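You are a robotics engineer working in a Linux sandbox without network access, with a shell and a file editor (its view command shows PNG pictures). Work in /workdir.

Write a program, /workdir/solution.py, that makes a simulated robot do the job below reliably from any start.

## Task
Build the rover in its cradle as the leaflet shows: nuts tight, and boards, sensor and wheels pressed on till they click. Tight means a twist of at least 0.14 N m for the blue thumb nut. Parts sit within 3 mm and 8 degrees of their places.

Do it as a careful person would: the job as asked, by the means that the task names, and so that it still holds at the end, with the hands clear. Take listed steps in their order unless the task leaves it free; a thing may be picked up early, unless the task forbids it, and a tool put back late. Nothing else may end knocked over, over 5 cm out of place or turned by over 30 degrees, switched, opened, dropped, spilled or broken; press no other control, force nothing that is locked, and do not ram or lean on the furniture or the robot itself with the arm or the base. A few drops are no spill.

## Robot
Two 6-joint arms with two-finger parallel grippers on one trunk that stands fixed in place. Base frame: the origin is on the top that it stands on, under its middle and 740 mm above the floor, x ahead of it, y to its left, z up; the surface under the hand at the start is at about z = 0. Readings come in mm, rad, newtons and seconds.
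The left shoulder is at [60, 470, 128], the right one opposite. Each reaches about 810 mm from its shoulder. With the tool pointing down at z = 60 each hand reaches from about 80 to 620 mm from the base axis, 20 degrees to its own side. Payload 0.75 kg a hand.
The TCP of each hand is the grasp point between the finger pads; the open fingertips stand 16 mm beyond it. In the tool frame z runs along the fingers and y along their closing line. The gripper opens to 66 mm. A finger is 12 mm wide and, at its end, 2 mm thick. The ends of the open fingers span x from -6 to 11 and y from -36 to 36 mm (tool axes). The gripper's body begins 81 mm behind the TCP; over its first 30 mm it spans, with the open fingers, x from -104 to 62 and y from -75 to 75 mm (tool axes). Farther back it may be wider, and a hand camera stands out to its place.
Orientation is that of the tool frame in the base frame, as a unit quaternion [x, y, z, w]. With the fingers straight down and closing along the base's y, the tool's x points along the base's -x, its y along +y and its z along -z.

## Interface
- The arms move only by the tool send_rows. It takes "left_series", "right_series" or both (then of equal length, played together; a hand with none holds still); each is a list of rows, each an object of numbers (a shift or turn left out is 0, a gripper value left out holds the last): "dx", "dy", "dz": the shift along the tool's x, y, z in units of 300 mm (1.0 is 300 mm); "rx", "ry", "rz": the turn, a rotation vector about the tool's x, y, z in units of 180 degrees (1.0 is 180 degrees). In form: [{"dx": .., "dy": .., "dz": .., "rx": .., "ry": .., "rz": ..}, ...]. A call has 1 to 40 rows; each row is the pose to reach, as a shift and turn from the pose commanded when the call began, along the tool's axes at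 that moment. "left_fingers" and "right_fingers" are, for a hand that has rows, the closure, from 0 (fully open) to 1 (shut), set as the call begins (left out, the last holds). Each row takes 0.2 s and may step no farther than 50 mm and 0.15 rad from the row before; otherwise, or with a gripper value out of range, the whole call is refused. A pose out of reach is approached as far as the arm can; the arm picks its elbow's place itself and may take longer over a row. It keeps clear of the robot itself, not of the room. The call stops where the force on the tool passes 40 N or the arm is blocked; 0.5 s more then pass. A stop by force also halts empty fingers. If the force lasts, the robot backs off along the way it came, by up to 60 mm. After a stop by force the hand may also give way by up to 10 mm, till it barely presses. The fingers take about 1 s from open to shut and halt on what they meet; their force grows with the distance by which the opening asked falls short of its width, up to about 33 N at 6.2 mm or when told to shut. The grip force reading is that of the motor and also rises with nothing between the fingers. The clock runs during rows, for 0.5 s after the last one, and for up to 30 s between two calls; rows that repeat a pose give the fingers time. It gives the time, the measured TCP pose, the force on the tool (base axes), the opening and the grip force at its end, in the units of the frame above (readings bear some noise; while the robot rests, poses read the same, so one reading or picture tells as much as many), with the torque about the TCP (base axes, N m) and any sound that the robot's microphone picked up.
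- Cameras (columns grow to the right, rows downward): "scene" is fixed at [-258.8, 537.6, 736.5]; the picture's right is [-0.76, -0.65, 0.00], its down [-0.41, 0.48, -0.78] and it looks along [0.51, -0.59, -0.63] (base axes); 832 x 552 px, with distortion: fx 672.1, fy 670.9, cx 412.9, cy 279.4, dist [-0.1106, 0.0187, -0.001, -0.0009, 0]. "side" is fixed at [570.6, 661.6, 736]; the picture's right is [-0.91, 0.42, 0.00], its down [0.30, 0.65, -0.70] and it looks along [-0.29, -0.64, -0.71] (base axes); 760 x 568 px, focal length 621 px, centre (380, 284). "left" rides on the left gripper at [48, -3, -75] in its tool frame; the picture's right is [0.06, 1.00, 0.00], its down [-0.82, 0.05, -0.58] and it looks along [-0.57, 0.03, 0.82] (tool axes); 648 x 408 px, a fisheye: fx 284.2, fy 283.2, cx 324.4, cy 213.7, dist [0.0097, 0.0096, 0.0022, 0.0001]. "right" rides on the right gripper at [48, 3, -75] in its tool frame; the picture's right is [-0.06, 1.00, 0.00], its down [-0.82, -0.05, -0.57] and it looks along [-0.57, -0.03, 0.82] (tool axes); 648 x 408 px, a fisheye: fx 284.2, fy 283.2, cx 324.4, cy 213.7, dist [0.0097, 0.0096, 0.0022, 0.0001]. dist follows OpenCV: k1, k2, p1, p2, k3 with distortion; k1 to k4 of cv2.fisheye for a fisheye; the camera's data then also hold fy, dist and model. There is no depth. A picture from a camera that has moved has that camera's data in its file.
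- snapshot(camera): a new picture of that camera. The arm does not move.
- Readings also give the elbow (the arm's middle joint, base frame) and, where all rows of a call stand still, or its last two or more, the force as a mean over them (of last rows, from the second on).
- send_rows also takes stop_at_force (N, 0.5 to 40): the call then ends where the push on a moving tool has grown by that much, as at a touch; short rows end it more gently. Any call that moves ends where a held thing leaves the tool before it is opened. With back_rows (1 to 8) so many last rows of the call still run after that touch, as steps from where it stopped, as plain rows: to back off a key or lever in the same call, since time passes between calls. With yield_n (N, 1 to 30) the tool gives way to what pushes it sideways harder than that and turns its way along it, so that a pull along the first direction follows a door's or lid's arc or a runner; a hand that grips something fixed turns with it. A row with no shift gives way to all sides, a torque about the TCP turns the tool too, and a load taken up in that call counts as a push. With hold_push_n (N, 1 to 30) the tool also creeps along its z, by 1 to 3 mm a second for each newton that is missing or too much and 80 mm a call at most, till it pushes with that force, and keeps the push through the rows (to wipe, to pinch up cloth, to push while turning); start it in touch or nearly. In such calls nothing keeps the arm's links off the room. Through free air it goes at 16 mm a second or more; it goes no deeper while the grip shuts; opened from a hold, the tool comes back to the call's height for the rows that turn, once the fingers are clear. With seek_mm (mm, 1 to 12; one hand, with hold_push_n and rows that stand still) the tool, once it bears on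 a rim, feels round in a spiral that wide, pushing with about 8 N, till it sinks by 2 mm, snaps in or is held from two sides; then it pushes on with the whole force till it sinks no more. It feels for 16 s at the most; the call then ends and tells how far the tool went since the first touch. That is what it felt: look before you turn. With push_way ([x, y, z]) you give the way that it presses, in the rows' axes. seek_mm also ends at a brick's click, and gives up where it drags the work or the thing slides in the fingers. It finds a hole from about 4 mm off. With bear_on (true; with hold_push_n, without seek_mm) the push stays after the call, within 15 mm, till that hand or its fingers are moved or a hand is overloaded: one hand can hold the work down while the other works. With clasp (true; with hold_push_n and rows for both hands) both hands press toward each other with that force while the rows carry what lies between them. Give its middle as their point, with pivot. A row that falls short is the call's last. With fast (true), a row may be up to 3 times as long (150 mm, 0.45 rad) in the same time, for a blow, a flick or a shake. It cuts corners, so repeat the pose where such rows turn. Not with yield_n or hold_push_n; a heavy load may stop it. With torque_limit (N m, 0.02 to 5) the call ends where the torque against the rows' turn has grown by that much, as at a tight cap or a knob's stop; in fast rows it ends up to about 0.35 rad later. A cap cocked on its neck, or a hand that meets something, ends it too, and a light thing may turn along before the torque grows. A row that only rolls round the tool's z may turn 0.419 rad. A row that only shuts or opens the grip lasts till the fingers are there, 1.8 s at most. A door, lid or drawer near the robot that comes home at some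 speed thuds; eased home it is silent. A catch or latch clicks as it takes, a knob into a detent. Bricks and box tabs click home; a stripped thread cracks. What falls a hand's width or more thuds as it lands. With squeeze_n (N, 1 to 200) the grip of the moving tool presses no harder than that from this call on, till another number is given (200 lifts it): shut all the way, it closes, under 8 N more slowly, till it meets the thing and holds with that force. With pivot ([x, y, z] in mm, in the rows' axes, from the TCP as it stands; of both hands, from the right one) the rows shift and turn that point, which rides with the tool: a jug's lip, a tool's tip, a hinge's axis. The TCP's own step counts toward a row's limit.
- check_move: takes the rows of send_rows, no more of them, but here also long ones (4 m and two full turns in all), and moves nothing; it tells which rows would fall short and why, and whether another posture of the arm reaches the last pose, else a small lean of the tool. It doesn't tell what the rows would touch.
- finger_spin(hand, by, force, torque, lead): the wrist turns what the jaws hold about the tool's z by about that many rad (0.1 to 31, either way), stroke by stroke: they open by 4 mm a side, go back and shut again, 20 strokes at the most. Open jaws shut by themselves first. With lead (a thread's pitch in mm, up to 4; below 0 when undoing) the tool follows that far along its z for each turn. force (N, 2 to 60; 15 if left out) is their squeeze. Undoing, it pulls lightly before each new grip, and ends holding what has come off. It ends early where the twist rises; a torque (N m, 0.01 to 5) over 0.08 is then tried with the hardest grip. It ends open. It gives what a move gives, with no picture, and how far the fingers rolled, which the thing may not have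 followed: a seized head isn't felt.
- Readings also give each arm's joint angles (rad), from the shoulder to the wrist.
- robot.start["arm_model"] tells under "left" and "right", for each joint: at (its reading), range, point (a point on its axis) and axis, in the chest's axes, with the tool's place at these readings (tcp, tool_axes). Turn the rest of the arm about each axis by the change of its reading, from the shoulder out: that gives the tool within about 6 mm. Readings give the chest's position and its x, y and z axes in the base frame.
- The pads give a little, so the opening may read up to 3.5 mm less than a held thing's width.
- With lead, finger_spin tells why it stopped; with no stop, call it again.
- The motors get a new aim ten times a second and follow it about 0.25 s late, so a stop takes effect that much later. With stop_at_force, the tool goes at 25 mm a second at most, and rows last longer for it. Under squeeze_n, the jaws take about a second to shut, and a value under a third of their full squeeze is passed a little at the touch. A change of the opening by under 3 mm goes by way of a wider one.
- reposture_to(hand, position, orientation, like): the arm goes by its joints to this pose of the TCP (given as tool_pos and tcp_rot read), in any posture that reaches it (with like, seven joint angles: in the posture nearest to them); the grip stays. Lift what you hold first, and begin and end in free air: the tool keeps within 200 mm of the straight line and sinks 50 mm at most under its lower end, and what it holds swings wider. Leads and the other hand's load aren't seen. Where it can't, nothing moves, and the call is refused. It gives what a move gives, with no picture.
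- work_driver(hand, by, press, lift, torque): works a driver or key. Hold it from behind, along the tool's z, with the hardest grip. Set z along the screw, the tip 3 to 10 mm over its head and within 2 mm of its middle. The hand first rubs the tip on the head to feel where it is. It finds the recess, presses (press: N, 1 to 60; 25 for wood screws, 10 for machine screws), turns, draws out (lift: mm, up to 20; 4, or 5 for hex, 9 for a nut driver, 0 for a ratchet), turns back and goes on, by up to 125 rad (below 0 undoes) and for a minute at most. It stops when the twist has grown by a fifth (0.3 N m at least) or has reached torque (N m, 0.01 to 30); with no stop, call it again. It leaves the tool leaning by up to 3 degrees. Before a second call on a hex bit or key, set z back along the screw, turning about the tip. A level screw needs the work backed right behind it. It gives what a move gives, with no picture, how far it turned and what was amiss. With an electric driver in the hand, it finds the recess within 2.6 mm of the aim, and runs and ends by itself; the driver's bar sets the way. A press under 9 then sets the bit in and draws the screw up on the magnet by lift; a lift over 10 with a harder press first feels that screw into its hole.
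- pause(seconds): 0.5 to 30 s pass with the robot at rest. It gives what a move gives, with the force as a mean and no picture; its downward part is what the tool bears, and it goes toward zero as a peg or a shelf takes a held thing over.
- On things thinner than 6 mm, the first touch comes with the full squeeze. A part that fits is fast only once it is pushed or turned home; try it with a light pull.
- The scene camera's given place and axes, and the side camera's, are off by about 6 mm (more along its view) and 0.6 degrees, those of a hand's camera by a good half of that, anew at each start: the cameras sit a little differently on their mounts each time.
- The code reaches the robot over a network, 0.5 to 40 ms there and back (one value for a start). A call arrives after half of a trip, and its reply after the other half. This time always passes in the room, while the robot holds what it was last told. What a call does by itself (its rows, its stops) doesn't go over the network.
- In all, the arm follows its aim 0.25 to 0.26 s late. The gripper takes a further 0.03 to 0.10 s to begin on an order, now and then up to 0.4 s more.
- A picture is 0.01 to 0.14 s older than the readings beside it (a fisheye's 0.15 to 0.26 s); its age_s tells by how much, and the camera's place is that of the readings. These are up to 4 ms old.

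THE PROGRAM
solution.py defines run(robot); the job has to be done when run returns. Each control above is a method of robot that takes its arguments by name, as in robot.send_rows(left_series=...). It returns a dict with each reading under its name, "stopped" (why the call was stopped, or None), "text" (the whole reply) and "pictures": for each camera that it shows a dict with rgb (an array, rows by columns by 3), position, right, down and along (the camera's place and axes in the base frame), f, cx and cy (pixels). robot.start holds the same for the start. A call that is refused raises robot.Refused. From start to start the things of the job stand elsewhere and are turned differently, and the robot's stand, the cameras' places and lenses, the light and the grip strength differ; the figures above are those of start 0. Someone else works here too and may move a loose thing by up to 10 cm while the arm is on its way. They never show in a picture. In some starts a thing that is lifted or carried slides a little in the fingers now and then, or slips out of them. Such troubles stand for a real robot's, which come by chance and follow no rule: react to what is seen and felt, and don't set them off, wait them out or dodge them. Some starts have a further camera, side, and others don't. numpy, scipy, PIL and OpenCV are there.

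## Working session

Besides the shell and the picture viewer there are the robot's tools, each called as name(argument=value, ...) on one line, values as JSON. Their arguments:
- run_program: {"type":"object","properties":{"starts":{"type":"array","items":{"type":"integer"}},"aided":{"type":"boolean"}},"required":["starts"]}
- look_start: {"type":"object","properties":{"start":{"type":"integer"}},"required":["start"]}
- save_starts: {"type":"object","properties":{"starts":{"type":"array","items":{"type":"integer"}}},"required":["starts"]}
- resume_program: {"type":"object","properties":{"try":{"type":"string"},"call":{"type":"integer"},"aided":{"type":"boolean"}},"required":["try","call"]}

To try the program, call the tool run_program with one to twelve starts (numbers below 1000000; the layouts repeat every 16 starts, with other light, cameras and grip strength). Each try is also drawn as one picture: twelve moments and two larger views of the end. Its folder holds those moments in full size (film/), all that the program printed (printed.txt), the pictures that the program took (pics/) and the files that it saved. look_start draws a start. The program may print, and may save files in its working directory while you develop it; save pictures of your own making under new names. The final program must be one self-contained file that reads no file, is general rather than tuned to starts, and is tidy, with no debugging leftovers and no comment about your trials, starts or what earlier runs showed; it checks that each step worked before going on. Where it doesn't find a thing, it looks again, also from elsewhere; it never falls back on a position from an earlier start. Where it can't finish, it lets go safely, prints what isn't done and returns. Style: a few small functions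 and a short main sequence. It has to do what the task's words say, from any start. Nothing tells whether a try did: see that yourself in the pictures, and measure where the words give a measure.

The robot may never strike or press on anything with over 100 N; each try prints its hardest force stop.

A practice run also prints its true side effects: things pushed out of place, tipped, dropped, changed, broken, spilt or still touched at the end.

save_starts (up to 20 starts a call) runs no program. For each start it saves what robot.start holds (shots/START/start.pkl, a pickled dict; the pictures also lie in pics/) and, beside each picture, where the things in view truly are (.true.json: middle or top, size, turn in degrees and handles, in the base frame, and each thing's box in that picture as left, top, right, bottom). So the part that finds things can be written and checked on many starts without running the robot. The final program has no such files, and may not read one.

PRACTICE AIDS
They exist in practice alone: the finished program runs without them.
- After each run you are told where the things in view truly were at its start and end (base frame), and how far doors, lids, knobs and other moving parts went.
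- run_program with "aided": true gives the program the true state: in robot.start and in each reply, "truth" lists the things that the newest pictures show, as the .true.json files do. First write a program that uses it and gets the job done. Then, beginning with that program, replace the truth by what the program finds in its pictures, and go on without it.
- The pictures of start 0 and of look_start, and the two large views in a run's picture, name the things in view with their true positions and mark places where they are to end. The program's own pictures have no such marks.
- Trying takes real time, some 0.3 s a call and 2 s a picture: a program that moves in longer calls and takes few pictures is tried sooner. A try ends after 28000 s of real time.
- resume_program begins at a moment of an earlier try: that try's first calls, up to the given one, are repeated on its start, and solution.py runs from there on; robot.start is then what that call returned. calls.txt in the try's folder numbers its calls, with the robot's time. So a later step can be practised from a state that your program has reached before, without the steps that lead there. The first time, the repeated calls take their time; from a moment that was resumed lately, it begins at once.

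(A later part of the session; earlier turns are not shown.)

View /workdir/dev/m.png

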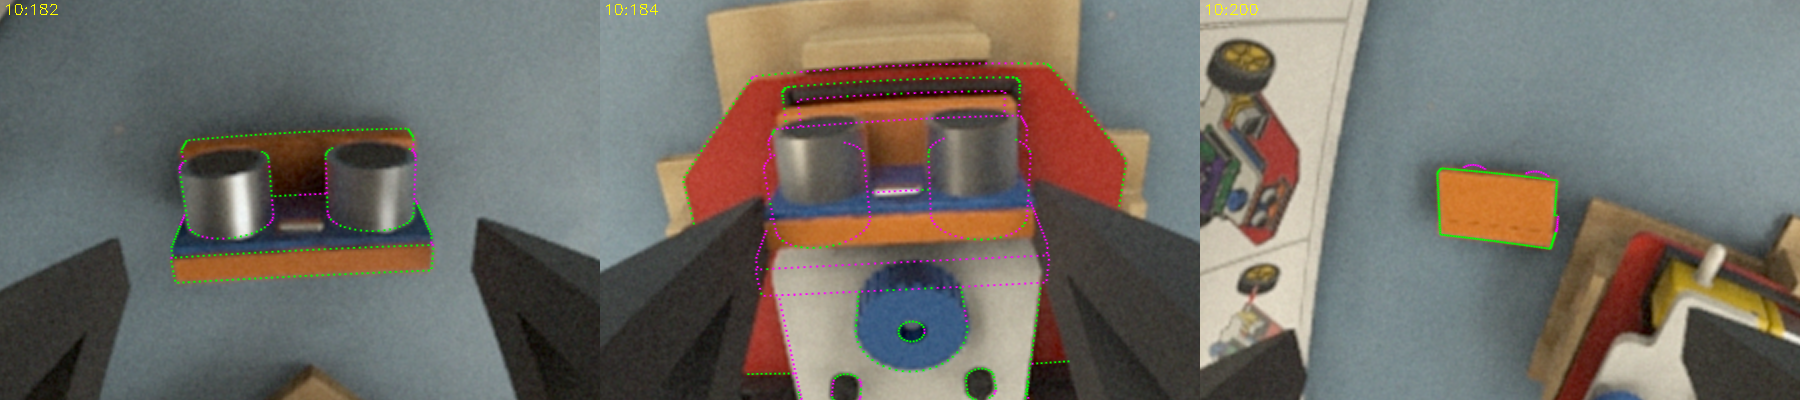

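```bash
cd /workdir; wc -l dev/src/*.py; cat dev/src/6_plan.py
```

```text
  170 dev/src/1_geometry.py
  192 dev/src/2_view.py
  195 dev/src/3_parts.py
  223 dev/src/4_arm.py
  188 dev/src/5_bench.py
  100 dev/src/6_plan.py
  318 dev/src/7_skills.py
 1386 total
# ---------------------------------------------------------------- planning

WIDE, NARROW = 14, 6    # how much the fingers open to take a part, and to leave it


@dataclass
class Hold:
    """An arm's grip (the tool's pose in the part's frame) on a part that has a certain pose."""
    arm: Arm
    grip: np.ndarray
    pose: np.ndarray
    cost: float

    def allowed(self, margin):
        return self.arm.may_reach(self.pose @ self.grip, margin)


def ranked(choices):
    return sorted((hold for hold in choices if hold.cost < np.inf), key=lambda hold: hold.cost)


def total(route):
    return sum(hold.cost for hold in route)


def awkwardness(bench, arm, part, T, slack):
    """How unwelcome it is to hold the part with the tool at T, and to open the fingers by the slack there."""
    slant, raised = np.degrees(np.arccos(np.clip(-T[2, 2], -1, 1))), shift(z=part.travel) @ T
    if slant > 56:
        return np.inf
    angles = arm.inverse(raised)
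    lean = np.degrees(norm(difference(arm.forward(angles), raised)[3:]))
    if lean > 3 or not arm.allows(angles) or not arm.allows(arm.inverse(T)):
        return np.inf
    (shut, body), (spread, _) = (hand_points(min(round(part.width) + more, 66)) for more in (0, slack))
    points, back = apply(T, np.vstack([shut, spread, spread[::3] - 45 * Z])), T @ shift(z=-60)
    near = bench.clearance(points, part, 12)
    far = min(bench.clearance(apply(U, body), part, 40) for U in (T, back, shift(z=60) @ T, shift(z=60) @ back))
    if near < -1 or far < 5:
        return np.inf
    crowding = 30 / (near + 2) + 120 / far + sum(15 * (norm(points - snag, axis=1).min() < 6) for snag in bench.snags)
    return crowding + (slant / 12) ** 2 + 2 * lean + (angles[2] - .19) ** -2 + (angles[5] / 2.8) ** 8


def holds(bench, part, T, takes, slack=WIDE):
    """For each take (an arm and a grip), the possible holds at all poses of the part that are like T, the best first."""
    likes = [T @ turn(z=angle) for angle in part.turns]
    afloat = shift(z=max(-apply(T, part.shape.points)[:, 2].min(), 0))

    def cost(arm, grip, like):
        return awkwardness(bench, arm, part, afloat @ like @ grip, slack) + norm(apply(grip, PINCH) - part.handle) / 3

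    return [ranked(Hold(arm, grip, like, cost(arm, grip, like)) for like in likes) for arm, grip in takes]


def carries(sources, targets):
    """The pairs of holds that share a take, the best first."""
    return sorted(([start, ends[0]] for starts, ends in zip(sources, targets) if ends for start in starts), key=total)


def free_spots(bench, part):
    """Places on the table with room for the part, nearest to both arms first."""
    size = norm(part.shape.points[:, :2], axis=1).max() + 20
    disc = np.vstack([np.c_[arc(0, 0, radius), np.zeros(24)] for radius in np.arange(size, 0, -8)])
    spots = [(x, y) for x in range(100, 460, 40) for y in range(-340, 341, 40)
             if bench.clearance(disc + (x, y, 10), part) > 10 and any(view.bare(disc + (x, y, 0)) for view in bench.overview)]
    return sorted(spots, key=lambda spot: max(norm(arm.shoulder[:2] - spot) for arm in bench.arms))


def relays(bench, part, takes, targets, margin):
    """Routes by way of a free place, to which a grip that leans aside will do. A slanting one rights a toppled part."""
    grips = part.grips(range(-30, 31, 10))
    if abs(part.pose[2, 2] - part.rests[0][2, 2]) > .5:
        grips = part.grips(pitches=(part.pitches[0] - 50, part.pitches[0] + 40))
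    sources = ranked(chain(*holds(bench, part, part.pose, product(bench.arms, grips))))
    sources = list(islice((hold for hold in sources if hold.allowed(margin)), 4))
    spots = free_spots(bench, part)
    for spot, yaw in product(spots[:4] + spots[4::8], range(0, 360 // len(part.turns), 45)):
        stop = shift(*spot) @ turn(z=yaw) @ part.rests[0]
        there = carries([[hold] for hold in sources], holds(bench, part, stop, [(hold.arm, hold.grip) for hold in sources]))
        if there:
            yield from (there[0] + onward for onward in carries(holds(bench, part, stop, takes), targets)[:1])


def plan(bench, part):
    """The holds that bring the part to its seat: two, or four by way of a free place."""
    for arm in bench.arms:
        arm.open(part.width + WIDE)
    takes = list(product(bench.arms, part.grips()))
    targets = holds(bench, part, bench.plate @ part.seat, takes, NARROW)
    direct = carries(holds(bench, part, part.pose, takes), targets)
    for margin in (4, 0):
        routes = list(islice((route for route in direct if route[0].allowed(margin)), 1))
        if not routes or total(routes[0]) > 45:
            routes += relays(bench, part, takes, targets, margin)
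        if routes:
            return min(routes, key=total)
    raise Setback("no arm can bring it to its place")
```

```bash
cd /workdir; cat dev/src/7_skills.py
```

```text
# ---------------------------------------------------------------- handling

def sight(bench, arm, part, widest):
    """Place a loose part by a new picture from close by."""
    view, others, prior = arm.look(), bench.things(part), doubt((3, 3, 1), (1, 1, 3))
    match, reverse = (view.fit(part.shape, part.pose @ turn(z=yaw), prior, others, widest) for yaw in (0, 180))
    if len(part.turns) == 1 and reverse.score > max(match.score + .05, .45):
        part.pose = reverse.pose
        raise Setback("it lies the other way round")
    if match.score < .45:
        raise Setback("it is not where it was")
    part.pose = match.pose


def straddle(bench, arm, part, grip):
    """Line the open fingers up over the part by sight, and lower them around it."""
    bias, over, way = np.zeros(6), grip @ shift(z=-15), (part.pose @ grip)[:3, 2]
    for _ in range(4):
        arm.approach(moved(part.pose @ over, bias), way)
        sight(bench, arm, part, 8)
        bias += (difference(arm.aim, arm.tool) - bias) * .5
        error = difference(inv(part.pose @ over) @ arm.tool, np.eye(4))
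        log("pick", error, bias)
        if norm(error[:2]) < 1.3 and norm(error[3:]) < .03:
            break
    arm.move(arm.line(arm.aim @ shift(z=15 + part.spare - error[2]), 3))
    arm.level((part.pose @ grip)[2, 3], part.spare)


def grasp(bench, arm, part, grip, width):
    bench.travel(arm, part.pose @ grip @ shift(z=-60))
    sight(bench, arm, part, 16)
    straddle(bench, arm, part, grip)
    arm.snapped = False
    arm.open(0)
    log("closed", difference(arm.tool, part.pose @ grip), arm.opening, arm.reply[arm.name + "_gripper_force"])
    if abs(arm.opening - width + 1.5) > 4:
        raise Setback("the fingers missed it")


def pick(bench, arm, part, grip):
    grasp(bench, arm, part, grip, part.width)
    slip = difference(inv(arm.tool) @ part.pose, inv(grip)) * (1, 0, 1, 0, 1, 0)
    arm.part, arm.hold = part, moved(inv(grip), slip)
    arm.first_hold, arm.source = arm.hold, part.pose
    arm.move(arm.line(shift(z=part.travel + 3) @ arm.aim, 4) + arm.line(arm.aim @ shift(z=-40), 8))


def measure(bench, arm):
    """Place the held part and the rover by one new picture. Gives how far the part is off its seat, nil once it has clicked."""
    part = arm.part
    if arm.snapped:
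        return np.zeros(6)
    for least in (.35, .3):
        view = arm.look()
        held = view.fit(part.shape, arm.tool @ arm.first_hold, doubt((1.5, .7, 1), (1, 2, 1), arm.tool), bench.things(part),
                        start=arm.tool @ arm.hold)
        part.pose = held.pose
        rover = best(view.fit(bench.rover.shape, bench.plate, doubt((2, 2, .7), (.2, .2, .7)), bench.things(bench.rover),
                              widest, bench.rover.pose) for widest in (8, 24))
        miss = difference(inv(rover.pose @ part.seat) @ held.pose, np.eye(4))
        log("miss", miss, held.score, rover.score, difference(inv(arm.tool) @ held.pose, arm.first_hold))
        hidden = .15 * (miss[2] < 0)    # the share of its edges that the seat covers
        if min(held.score + hidden, rover.score) > least:
            bench.rover.pose, arm.hold = rover.pose, inv(arm.tool) @ held.pose
            return miss
        arm.move([])
    raise Setback("it has moved in the fingers" if held.score < rover.score else "the rover is not where it was")


def proud(part, miss):
    """How far the highest corner of a part stands out of its seat."""
    return miss[2] + abs(part.shape.points[:, 1::-1] @ (miss[3], -miss[4])).max()


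def centring(bench, part, miss):
    """A small force towards the middle of the seat."""
    return -(bench.plate @ part.seat)[:3, :2] @ np.clip(1.5 * miss[:2], -3, 3)


def insert(bench, arm, way):
    """Line the held part up before its seat by sight, and start it in."""
    part = arm.part

    def mouth():
        return bench.rover.pose @ part.seat @ shift(z=part.travel - 1) @ inv(arm.hold)

    bench.travel(arm, pose(-18 * way) @ mouth())
    measure(bench, arm)
    path = arm.jacobian(arm.aimed)[:3] @ arm.nudge(way)
    drift, bias = path @ (bench.plate @ part.seat)[:3, :2], np.zeros(6)
    for attempt in range(14):
        arm.approach(moved(pose(-path * (4 if attempt else 7)) @ mouth(), bias), way)
        miss = measure(bench, arm)
        bias = np.clip(bias + (difference(arm.aim, arm.tool) - bias) * max(1 / (1.5 + attempt), .3), -6, 6)
        swing = abs(miss[5]) * part.shape.radii.max() / 2 / len(part.turns)
        if norm(miss[:2] + drift * (miss[2] - part.travel + 1)) + swing < .6 + .08 * attempt:
            arm.move(arm.leg(arm.aimed + arm.nudge(way) * max(miss[2] - part.travel + 3.5, 0), 6))
            log("dipped")
            miss = measure(bench, arm)
            if miss[2] > part.travel - 2 and not part.crown:
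                arm.press(way, 3, .018, centring(bench, part, miss))
                log("shaken")
                miss = measure(bench, arm)
            if miss[2] < part.travel - 2:
                return miss
    raise Setback("it does not go in")


def lower(bench, arm, way, miss):
    """Slide a part the rest of the way into its seat, shaking it where it sticks."""
    part = arm.part
    for attempt, force in enumerate((3, 3, 5, 3, 8, 12)):
        last = np.inf
        while 4 < miss[2] < last - 1:
            arm.move(arm.line(pose(way * min(miss[2] - 1, 8)) @ arm.aim, 2))
            last, miss = miss[2], measure(bench, arm)
        arm.press(way, force, .015, centring(bench, part, miss))
        log("pressed")
        miss = measure(bench, arm)
        if max(miss[2] + .8, proud(part, miss)) < 2 + .25 * attempt:
            return
    raise Setback("it does not go all the way in")


def regrip(bench, arm, nut, squeeze):
    """Take a nut on its stud so that the wrist turns about its axis."""
    for attempt in range(4):
        sight(bench, arm, nut, 16)
        nut.pose = pose(nut.pose[:3, 3], (0, 0, np.arctan2(-arm.aim[1, 0], -arm.aim[0, 0])))
        ideal = arm.forward(arm.inverse(nut.pose @ shift(z=20) @ DOWN @ shift(-1.5), .38))
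        error = difference(inv(ideal) @ arm.tool, np.eye(4))
        log("regrip", error, nut.pose[:3, 3])
        if norm(error[:3] * (1, .6, .15)) < 1.5 + .3 * attempt and norm(error[3:5]) < .04:
            break
        straddle(bench, arm, nut, inv(nut.pose) @ ideal)
    arm.level(ideal[2, 3])
    arm.open(0, squeeze)


def stroke(bench, arm, nut, angle, squeeze, limit):
    """Turn a nut by the angle with a new grip. Tells whether the torque reading reached the limit before that."""
    arm.move(arm.roll(-angle / 2))
    regrip(bench, arm, nut, squeeze)
    held, seen = arm.opening, []
    for torque in arm.twists(angle / 2, 5):
        log(seen.append(round(100 * torque)))
        if torque > limit or arm.opening < held - 1.2:
            break
    log("twist", limit, seen, held, arm.opening)
    arm.move([])
    arm.open(nut.width + 11)
    return torque > limit


def tighten(bench, nut):
    arm = bench.nearest(nut.pose)
    bench.travel(arm, arm.facing(nut.pose[:3, 3]) @ shift(z=50) @ DOWN)
    arm.open(nut.width + 11)
    friction = np.mean(list(arm.twists(2, 0)))
    for _ in range(14):
        if stroke(bench, arm, nut, 5.4, 20, friction + .09) and all(
                stroke(bench, arm, nut, 1.4, 200, friction + TIGHT + .05) for _ in range(2)):
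            arm.rise(35)
            return confirm(bench, nut, nut.home)
    raise Setback("it does not come tight")


def release(arm):
    arm.open(arm.opening + NARROW + 1)
    arm.part = None
    arm.rise(35)


def touch(bench, arm, part):
    """Set the shut fingertips just over a part's crown."""
    arm.open(0)
    sight(bench, arm, part, 8)
    arm.approach(pose(apply(part.pose, part.crown) + 3 * Z - apply(arm.tool, FINGERTIP)) @ arm.aim, -Z)


def set_down(bench, arm, T):
    bench.travel(arm, shift(z=15) @ T @ inv(arm.hold))
    arm.move(arm.line(shift(z=(T - arm.tool @ arm.hold)[2, 3] - 4) @ arm.aim, 2))
    arm.stay()
    arm.move([])
    arm.part.pose = arm.tool @ arm.hold
    release(arm)


def fetch(bench, part):
    """Get the part into a hand that can bring it to its seat, and give that arm."""
    for _ in range(4):
        source, target, *further = plan(bench, part)
        log(part.name, source.arm.name, source.cost, target.cost, len(further), source.pose[:3, 3], rotvec(source.grip @ DOWN) * 57.3)
        part.pose = source.pose
        pick(bench, source.arm, part, source.grip)
        if not further:
            part.seat = inv(bench.plate) @ target.pose
            return source.arm
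        set_down(bench, source.arm, target.pose)
    raise Setback("no arm gets a hold that suits its place")


def confirm(bench, part, place):
    """See that a part sits in its place."""
    arm = bench.busy
    arm.open(66)
    view = arm.look()
    rover = view.fit(bench.rover.shape.joined(part.shape, place), bench.rover.pose, doubt(2, .3), (), 8)
    match = view.fit(part.shape, rover.pose @ place, doubt((1.5, 1.5, .8), 2), bench.things(part), 12)
    miss = difference(inv(rover.pose @ place) @ match.pose, np.eye(4))
    log("placed", miss, match.score, rover.score)
    if match.score < .45 or norm(miss[:2]) > 2.5 or proud(part, miss) > 3.5:
        raise Setback("it does not sit in its place")


def place(bench, part):
    """Bring a part to its seat, and press it on if it is one that clicks."""
    arm = fetch(bench, part)
    log("SAVE")
    way = -(bench.plate @ part.seat)[:3, 2]
    miss = insert(bench, arm, way)
    if part.fastening != "click":
        lower(bench, arm, way, miss)
        release(arm)
        return confirm(bench, part, part.seat)
    if part.crown and not arm.snapped:
        release(arm)
        touch(bench, arm, part)
    arm.click(way)
    if not arm.snapped:
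        raise Setback("it did not click")
    release(arm)


def mount(bench, part):
    """Put a part on the rover and fasten it. A nut may be on its stud already."""
    threaded = part.fastening == "thread"
    if not threaded or norm((part.pose - bench.rover.pose @ part.seat)[:3, 3] * (1, 1, .5)) > 6:
        place(bench, part)
    if threaded:
        tighten(bench, part)
    bench.add(part)


def press_again(bench, part):
    """Take hold of a part on the rover, if an arm can, and press it home."""
    seat = bench.plate @ part.seat
    for hold in ranked(chain(*holds(bench, part, seat, product(bench.arms, part.grips()), NARROW)))[:1]:
        hold.arm.open(part.width + WIDE)
        grasp(bench, hold.arm, bench.rover, inv(bench.plate) @ hold.pose @ hold.grip, part.width)
        hold.arm.click(-seat[:3, 2])
        release(hold.arm)


def secure(bench):
    """If a part was heard to pop off, press on those that click, the last first, until it is heard to click again."""
    parts = [part for part in bench.fitted if part.fastening == "click"]
    for part in reversed(parts):
        if bench.clicks < len(parts) and not part.crown:
            press_again(bench, part)
    if bench.clicks < len(parts):
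        raise Setback("something has popped off")


def let_go(bench):
    """Get the working hand free and clear, laying what it holds back where it came from."""
    arm = bench.busy
    if arm:
        arm.settle()
        if arm.part:
            arm.part.pose = arm.tool @ arm.hold
        else:
            bench.snags += [apply(arm.tool, FINGERTIP + (0, side * arm.opening / 2, 0)) for side in SIDES]
        if arm.part and arm.opening > arm.part.width - 5:
            arm.move(arm.line(pose((arm.part.travel + 8) * (bench.plate @ arm.part.seat)[:3, 2]) @ arm.aim, 3))
            set_down(bench, arm, arm.source)
        elif arm.part or arm.gripping:
            release(arm)
        else:
            arm.move(arm.line(arm.aim @ shift(z=-35), 6))
        arm.open(66)


def persist(bench, part):
    """Mount a part, looking for it anew after each setback."""
    for attempt in range(10):
        try:
            if attempt:
                let_go(bench)
            if part in bench.loose:
                if attempt or part.pose is None:
                    bench.search(part)
                mount(bench, part)
            return secure(bench)
        except (Setback, bench.robot.Refused) as setback:
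            print(f"The {part.name}: {setback}.")
            log("SETBACK")
    raise Setback(f"the {part.name} could not be mounted")


def run(robot):
    bench = Bench(robot, kit())
    log("BENCH", bench)
    try:
        bench.prepare()
        bench.survey()
        log("SAVE")
        for part in list(bench.loose):
            persist(bench, part)
            log("SAVE", "done")
        print("The rover is built.")
    except (Setback, robot.Refused) as setback:
        print(f"Gave up: {setback}. Not done: {', '.join(part.name for part in bench.loose) or 'a click'}.")
    with suppress(Setback, robot.Refused):
        let_go(bench)
        bench.park(bench.busy or bench.arms[0])
```

```bash
cd /workdir; cat dev/src/3_parts.py | sed -n 120,200p; cat dev/src/5_bench.py
```

```text
                   *[box("mint", -11.85, 11.85, s * 19.4, s * 26.9, 10, 19.9) for s in SIDES],
                   *[box("vague", -23, 23, s * 22, s * 26, 0, 8.4) for s in SIDES],
                   *[rod("purple", -18, s * 6, 4, 10, 19) for s in SIDES],
                   *[rod("steel", -18, s * 6, 3.2, 19, 19.1) for s in SIDES]], 1.2)
    return Part("shield", shape, "purple", shift(MIDDLE, 0, 35.6), 7.3, (0, 0, 13), 54, fastening="click", crown=(-1, 0, 10))


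def wheel(side):
    shape = Shape([*bevelled("black", arc(0, 0, 28.15), arc(0, 0, 26.8), 0, 19.2, 1.5),
                   rod("yellow", 0, 0, 21.6, -.1, 0), rod("yellow", 0, 0, 21.6, 19.2, 19.3)])
    return Part(f"{hand_of(side)} wheel", shape, "black", shift(60.5, side * 59, 11.1) @ turn(x=-90 * side), 7,
                (4, 0, 9.6), 56, pitches=(-90, -100, -80), turns=ROUND,
                rests=(shift(z=28) @ turn(x=-90 * side) @ turn(z=90),), fastening="click")


def bore_side(T, view, seat):
    """A wheel's pose, turned over if need be: by the dark bore if a face shows squarely, else as it is in its seat."""
    both = [T, T @ shift(z=19.2) @ turn(y=180)]
    squareness = T[:3, 2] @ unit(T[:3, 3] - view.eye)
    if abs(T[2, 2]) < .6:
        return max(both, key=lambda U: U[:3, 2] @ seat[:3, 2])
    facing, averted = both if squareness > 0 else both[::-1]
    middle, hub = (view.colours(apply(facing, np.c_[arc(0, 0, radius), np.zeros(24)])).mean() for radius in (1, 4))
    return facing if middle < .8 * hub else averted


def hand_of(side):
    return "left" if side > 0 else "right"


@lru_cache(None)
def fingers(opening):
    half = opening / 2
    return Shape([piece for s in SIDES for piece in (
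        prism("black", oblong(-18.1, 16.5, s * (half + 4.9), s * (half + 26)), -29.6, 16.4,
              top=oblong(-1.6, 8.4, s * (half + .4), s * (half + 2.3))),
        box("vague", -32, 24, s * (half + 4.9), s * (half + 36), -90, -29.6))], 1)


@lru_cache(None)
def hand_points(opening):
    """Points on the fingers, and on the rest of the hand."""
    body = [box("black", x0, x1, y0, y1, -111, -81) for x0, x1 in ((-104, -50), (0, 62)) for y0, y1 in ((-75, -25), (25, 75))]
    behind = [box("black", -104, 62, -25, 25, -111, -81), box("black", -125, 62, -25, 25, -150, -111),
              box("black", -35, 35, -35, 35, -235, -111)]
    solid = [(1, low, high) for _, low, high in fingers(opening).prisms]
    return Shape(solid, 3).points, Shape(body + behind, 12).points


def furniture():
    """The pole and the feet of the arms."""
    return Shape([rod("black", 0, 0, 53, 0, 50), prism("black", arc(0, 0, 42), 50, 100, top=arc(-5, 0, 33)),
                  prism("black", arc(-10, 0, 25), 100, 500, top=arc(-140, 0, 25)),
                  *[rod("black", 60, s * 470, *size) for s in SIDES for size in ((100, 0, 95), (50, 95, 160))]], 50)


def cradle():
    return Shape([box("wood", -100, 100, -50, 50, -36, -29), box("wood", -58, 24, -77, 77, -36, -29),
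                  box("wood", -93, 93, -20, 20, -36, 0), *[box("wood", x, x + 14, -62, 62, -36, 2) for x in (-46, 9)]], 50)


def stand():
    return Shape([box("wood", -27, 27, -21, 21, 0, 10)], 50)


def leaflet():
    return Part("leaflet", Shape([prism("white", np.array([(0, 0), (0, 8), (265, 180), (265, 172)]), -210, 210, 1)], 6), "white")


def kit():
    """The parts in the leaflet's order."""
    ends = list(zip(("front", "rear"), STUDS))
    return [*map(motor, SIDES), battery(), *[sleeve(f"{end} sleeve", x) for end, x in ends], deck(),
            *[nut(f"{end} nut", x) for end, x in ends], sensor(), controller(), shield(), *map(wheel, SIDES)]


# ---------------------------------------------------------------- the bench

TRAVEL_HEIGHT = 140
FURNITURE = furniture()
SURVEY = [(210, 55), (210, 110), (210, 5), (440, 15), (470, 52), (450, 88)]    # distance and bearing from a shoulder
CALIBRATION = [(420, -35), (300, -15, 0, 30), (260, -15, 90), (240, -30, 160), (260, 0, 20), (260, -15, -90),
               (300, -15, -20, -30), (250, -30)]


def calibrate(arms, sightings):
    """Set the arms' joint offsets and camera mounts so that all sightings of the chassis agree. Gives its pose."""
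    mounts, (_, _, first, _) = [arm.mount for arm in arms], sightings[0]
    yaw = np.arctan2(first.pose[1, 0], first.pose[0, 0])
    weights = [np.linalg.cholesky(inv(inv(match.information) + inv(doubt(.8, .25)))).T for _, _, match, _ in sightings]
    spread = np.tile(np.repeat([.05, .05, .6, .006], 3), 2)

    def adopt(x):
        for arm, mount, own in zip(arms, mounts, x[3:].reshape(2, 12)):
            arm.offsets, arm.mount = own[:6], pose(own[6:9], own[9:]) @ mount
        return pose((*first.pose[:2, 3] + x[:2], PLATE_HEIGHT), (0, 0, yaw + x[2]))

    def errors(x):
        plate = adopt(x)
        return np.concatenate([x[3:] / spread] + [
            weight @ difference(arm.forward(reading + arm.offsets) @ arm.mount @ inv(camera) @ match.pose, plate)
            for (arm, reading, match, camera), weight in zip(sightings, weights)])

    solution = least_squares(errors, np.zeros(27), loss="soft_l1", x_scale="jac")
    if np.median(abs(solution.fun)) > 1.5:
        raise Setback("the views of the chassis do not agree")
    return adopt(solution.x)


class Bench:
    """What is known of the work place, and the ways to move about in it."""

    def __init__(self, robot, parts):
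        self.robot, self.loose, self.fitted = robot, list(parts), []
        self.rover, self.leaflet = chassis(), leaflet()
        self.arms = [Arm(robot, side) for side in SIDES]
        self.busy = self.plate = None
        self.overview, self.fixtures, self.snags = [], [], []

    @property
    def clicks(self):
        return sum(arm.clicks for arm in self.arms)

    def things(self, but=None):
        return [(FURNITURE, np.eye(4))] + [(part.shape, part.pose) for part in (self.rover, self.leaflet, *self.loose)
                                           if part.pose is not None and part is not but]

    def add(self, part):
        """Count a part to the rover from now on."""
        self.loose.remove(part)
        self.fitted.append(part)
        self.rover.shape = self.rover.shape.joined(part.shape, part.home)

    def nearest(self, T):
        return min(self.arms, key=lambda arm: norm(arm.shoulder - T[:3, 3]))

    def clearance(self, points, but=None, most=60):
        return min(points[:, 2].min() + 2, *(shape.gap(T, points, most) for shape, T in self.fixtures + self.things(but)))

    def room(self, arm, route, most=30):
        """The least clearance of the hand and its load along a route through joint angles."""
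        points = np.vstack(hand_points(66))[::3]
        if arm.part:
            points = np.vstack([points, apply(arm.hold, arm.part.shape.points[::5])])
        return min(self.clearance(apply(arm.forward(q), points), arm.part, most)
                   for a, b in zip(route, route[1:]) for q in np.linspace(a, b, 2 + int(abs(a - b).max() / .1))[1:])

    def travel(self, arm, T):
        """Take the tool up, across and down to T, with the other arm out of the way."""
        if self.busy not in (arm, None):
            self.park(self.busy)
        self.busy = arm
        rise, fall = (shift(z=max(TRAVEL_HEIGHT - U[2, 3], 0)) @ U for U in (arm.aim, T))
        first, last = arm.inverse(rise), arm.inverse(fall)
        routes = [first, last], [first, *[np.r_[q[0], -.35, 1.95, 0, 1.54, q[5]] for q in (first, last)], last]
        rooms = [self.room(arm, route) for route in routes]
        pace = 1 if max(rooms) >= 30 else 30
        arm.move(arm.line(rise) + [q for angles in routes[np.argmax(rooms)][1:] for q in arm.leg(angles, pace)] +
                 arm.leg(last, 2) + arm.line(T))

    def park(self, arm):
        self.travel(arm, shift(300, arm.side * 420, 220) @ DOWN)
        self.busy = None

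    def look_from(self, arm, poses):
        """A view from the first of the tool poses that is safe, or else from where the hand is."""
        for angles in map(arm.inverse, poses):
            if arm.allows(angles) and self.room(arm, [angles] * 2, 60) >= 60:
                self.travel(arm, arm.forward(angles))
                break
        return arm.look()

    def look_at(self, arm, point, roll, distance=310):
        stands = (0, 5), (0, -5), (20, -15), (40, 20), (70, -25), (110, -35), (90, 30)
        return self.look_from(arm, [arm.gaze(point, distance + more, pitch, roll) for more, pitch in stands])

    def views(self, askew=0):
        for arm, (distance, bearing) in product(self.arms, SURVEY):
            point = apply(pose(arm.shoulder) @ turn(z=-arm.side * (bearing + askew)), (distance, 0, -arm.shoulder[2]))
            yield self.look_at(arm, point, 4 * askew)

    def prepare(self):
        """Find the chassis, and calibrate both arms on it."""
        for arm in self.arms:
            arm.restart(self.robot.start)
            self.park(arm)
            arm.find_fingers()
        matches = (best(view.find(self.rover, ())) for askew in (0, 15) for view in self.views(askew))
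        found = next((match.pose for match in matches if match.score > .5), None)
        if found is None:
            raise Setback("the chassis was not found")
        sightings = []
        for arm, stand in product(self.arms, CALIBRATION):
            view = self.look_from(arm, [arm.gaze(found[:3, 3], *stand)])
            match = best(view.find(self.rover, ()))
            if match.score > .5:
                sightings.append((arm, arm.reading, match, view.camera))
        if len(sightings) <= len(CALIBRATION):
            raise Setback("the chassis was not seen from enough sides")
        self.plate = self.rover.pose = calibrate(self.arms, sightings)
        self.fixtures.append((cradle(), self.plate))
        for arm in self.arms:
            arm.aimed = arm.aimed + arm.offsets

    def survey(self):
        """Find the leaflet and the loose parts."""
        self.overview = views = list(self.views())
        places = [shift(x, y) for x in range(300, 700, 20) for y in range(-300, 301, 30)]
        self.leaflet.pose = best(view.refine(self.leaflet, [view.likeness(self.leaflet, T, ()) for T in places], (),
                                             doubt((20, 20, 1), (.2, .2, 5))) for view in views[4::6]).pose
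        self.spot(self.loose, views)
        self.fixtures += [(stand(), pose(apply(part.pose, part.shape.middles[1]) * (1, 1, 0)))
                          for part in self.loose if "wheel" in part.name and part.pose is not None]

    def vacant(self, part, T):
        """Whether no other thing is known to be where the part would be."""
        return all(shape.gap(U, apply(T, part.shape.middles[:1]), 2) >= 2 for shape, U in self.things(part)[1:])

    def spot(self, parts, views, rests=None):
        """Give each of the parts the best match in the views that no other part has."""
        others = self.things()
        matches = [(match, part, view) for part in parts for view in views for match in view.find(part, others, rests)]
        for match, part, view in sorted(matches, key=lambda found: -found[0].score):
            if part.pose is None and match.score > .4 and self.vacant(part, match.pose):
                if len(parts) == 1 or apply(inv(self.plate), match.pose[:3, 3])[1] * part.seat[1, 3] >= 0:
                    self.note(part, match.pose, view)

    def note(self, part, T, view):
        part.pose = bore_side(T, view, self.plate @ part.seat) if "wheel" in part.name else T

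    def compare(self, part, guess, views):
        """The pose near the guess on which two views agree."""
        others, prior = self.things(part), doubt(6, 7)
        first = views[0].fit(part.shape, guess, prior, others, 16)
        second = views[1].fit(part.shape, first.pose, inv(inv(first.information + prior) + inv(doubt(1.5, .7))), others)
        return Match(second.pose, min(first.score, second.score))

    def look_around(self, part, last):
        """Seek a part from close by, around and beneath where it was: upright on the table, toppled, or on the rover."""
        part.pose = None
        below = [shift(z=-drop) @ last for drop in range(0, int(last[2, 3]) + 1, 6)]
        below = [last, *takewhile(lambda T: self.clearance(apply(T, part.shape.points)) > -4, below)]
        views = [self.look_at(self.nearest(last), below[-1][:3, 3], roll, 220) for roll in (-60, 60)]
        rests = [*part.falls, *(shift(z=height) @ part.rests[0] for height in (35, 65))]
        odd = [match.pose for view in views for match in view.find(part, self.things(), rests)
               if match.score > .3 and self.vacant(part, match.pose)]
        match = best(self.compare(part, guess, views) for guess in below[-5:] + odd)
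        self.spot([part], views)
        if match.score > .55 and (part.pose is None or match.score > self.compare(part, part.pose, views).score + .1):
            self.note(part, match.pose, views[1])
        log("around", match.score, last[:3, 3], match.pose[:3, 3], part.pose is not None and difference(part.pose, np.eye(4)))

    def search(self, part):
        """Find a part anew: around where it was, anywhere on the table, or at its seat."""
        if part.pose is not None:
            self.look_around(part, part.pose)
        for askew in (0, 15, -15):
            if part.pose is None:
                self.spot([part], list(self.views(askew)), part.rests + part.falls)
                self.look_around(part, self.rover.pose @ part.seat @ shift(z=part.travel) if part.pose is None else part.pose)
        if part.pose is None:
            raise Setback("it is nowhere to be seen")
```

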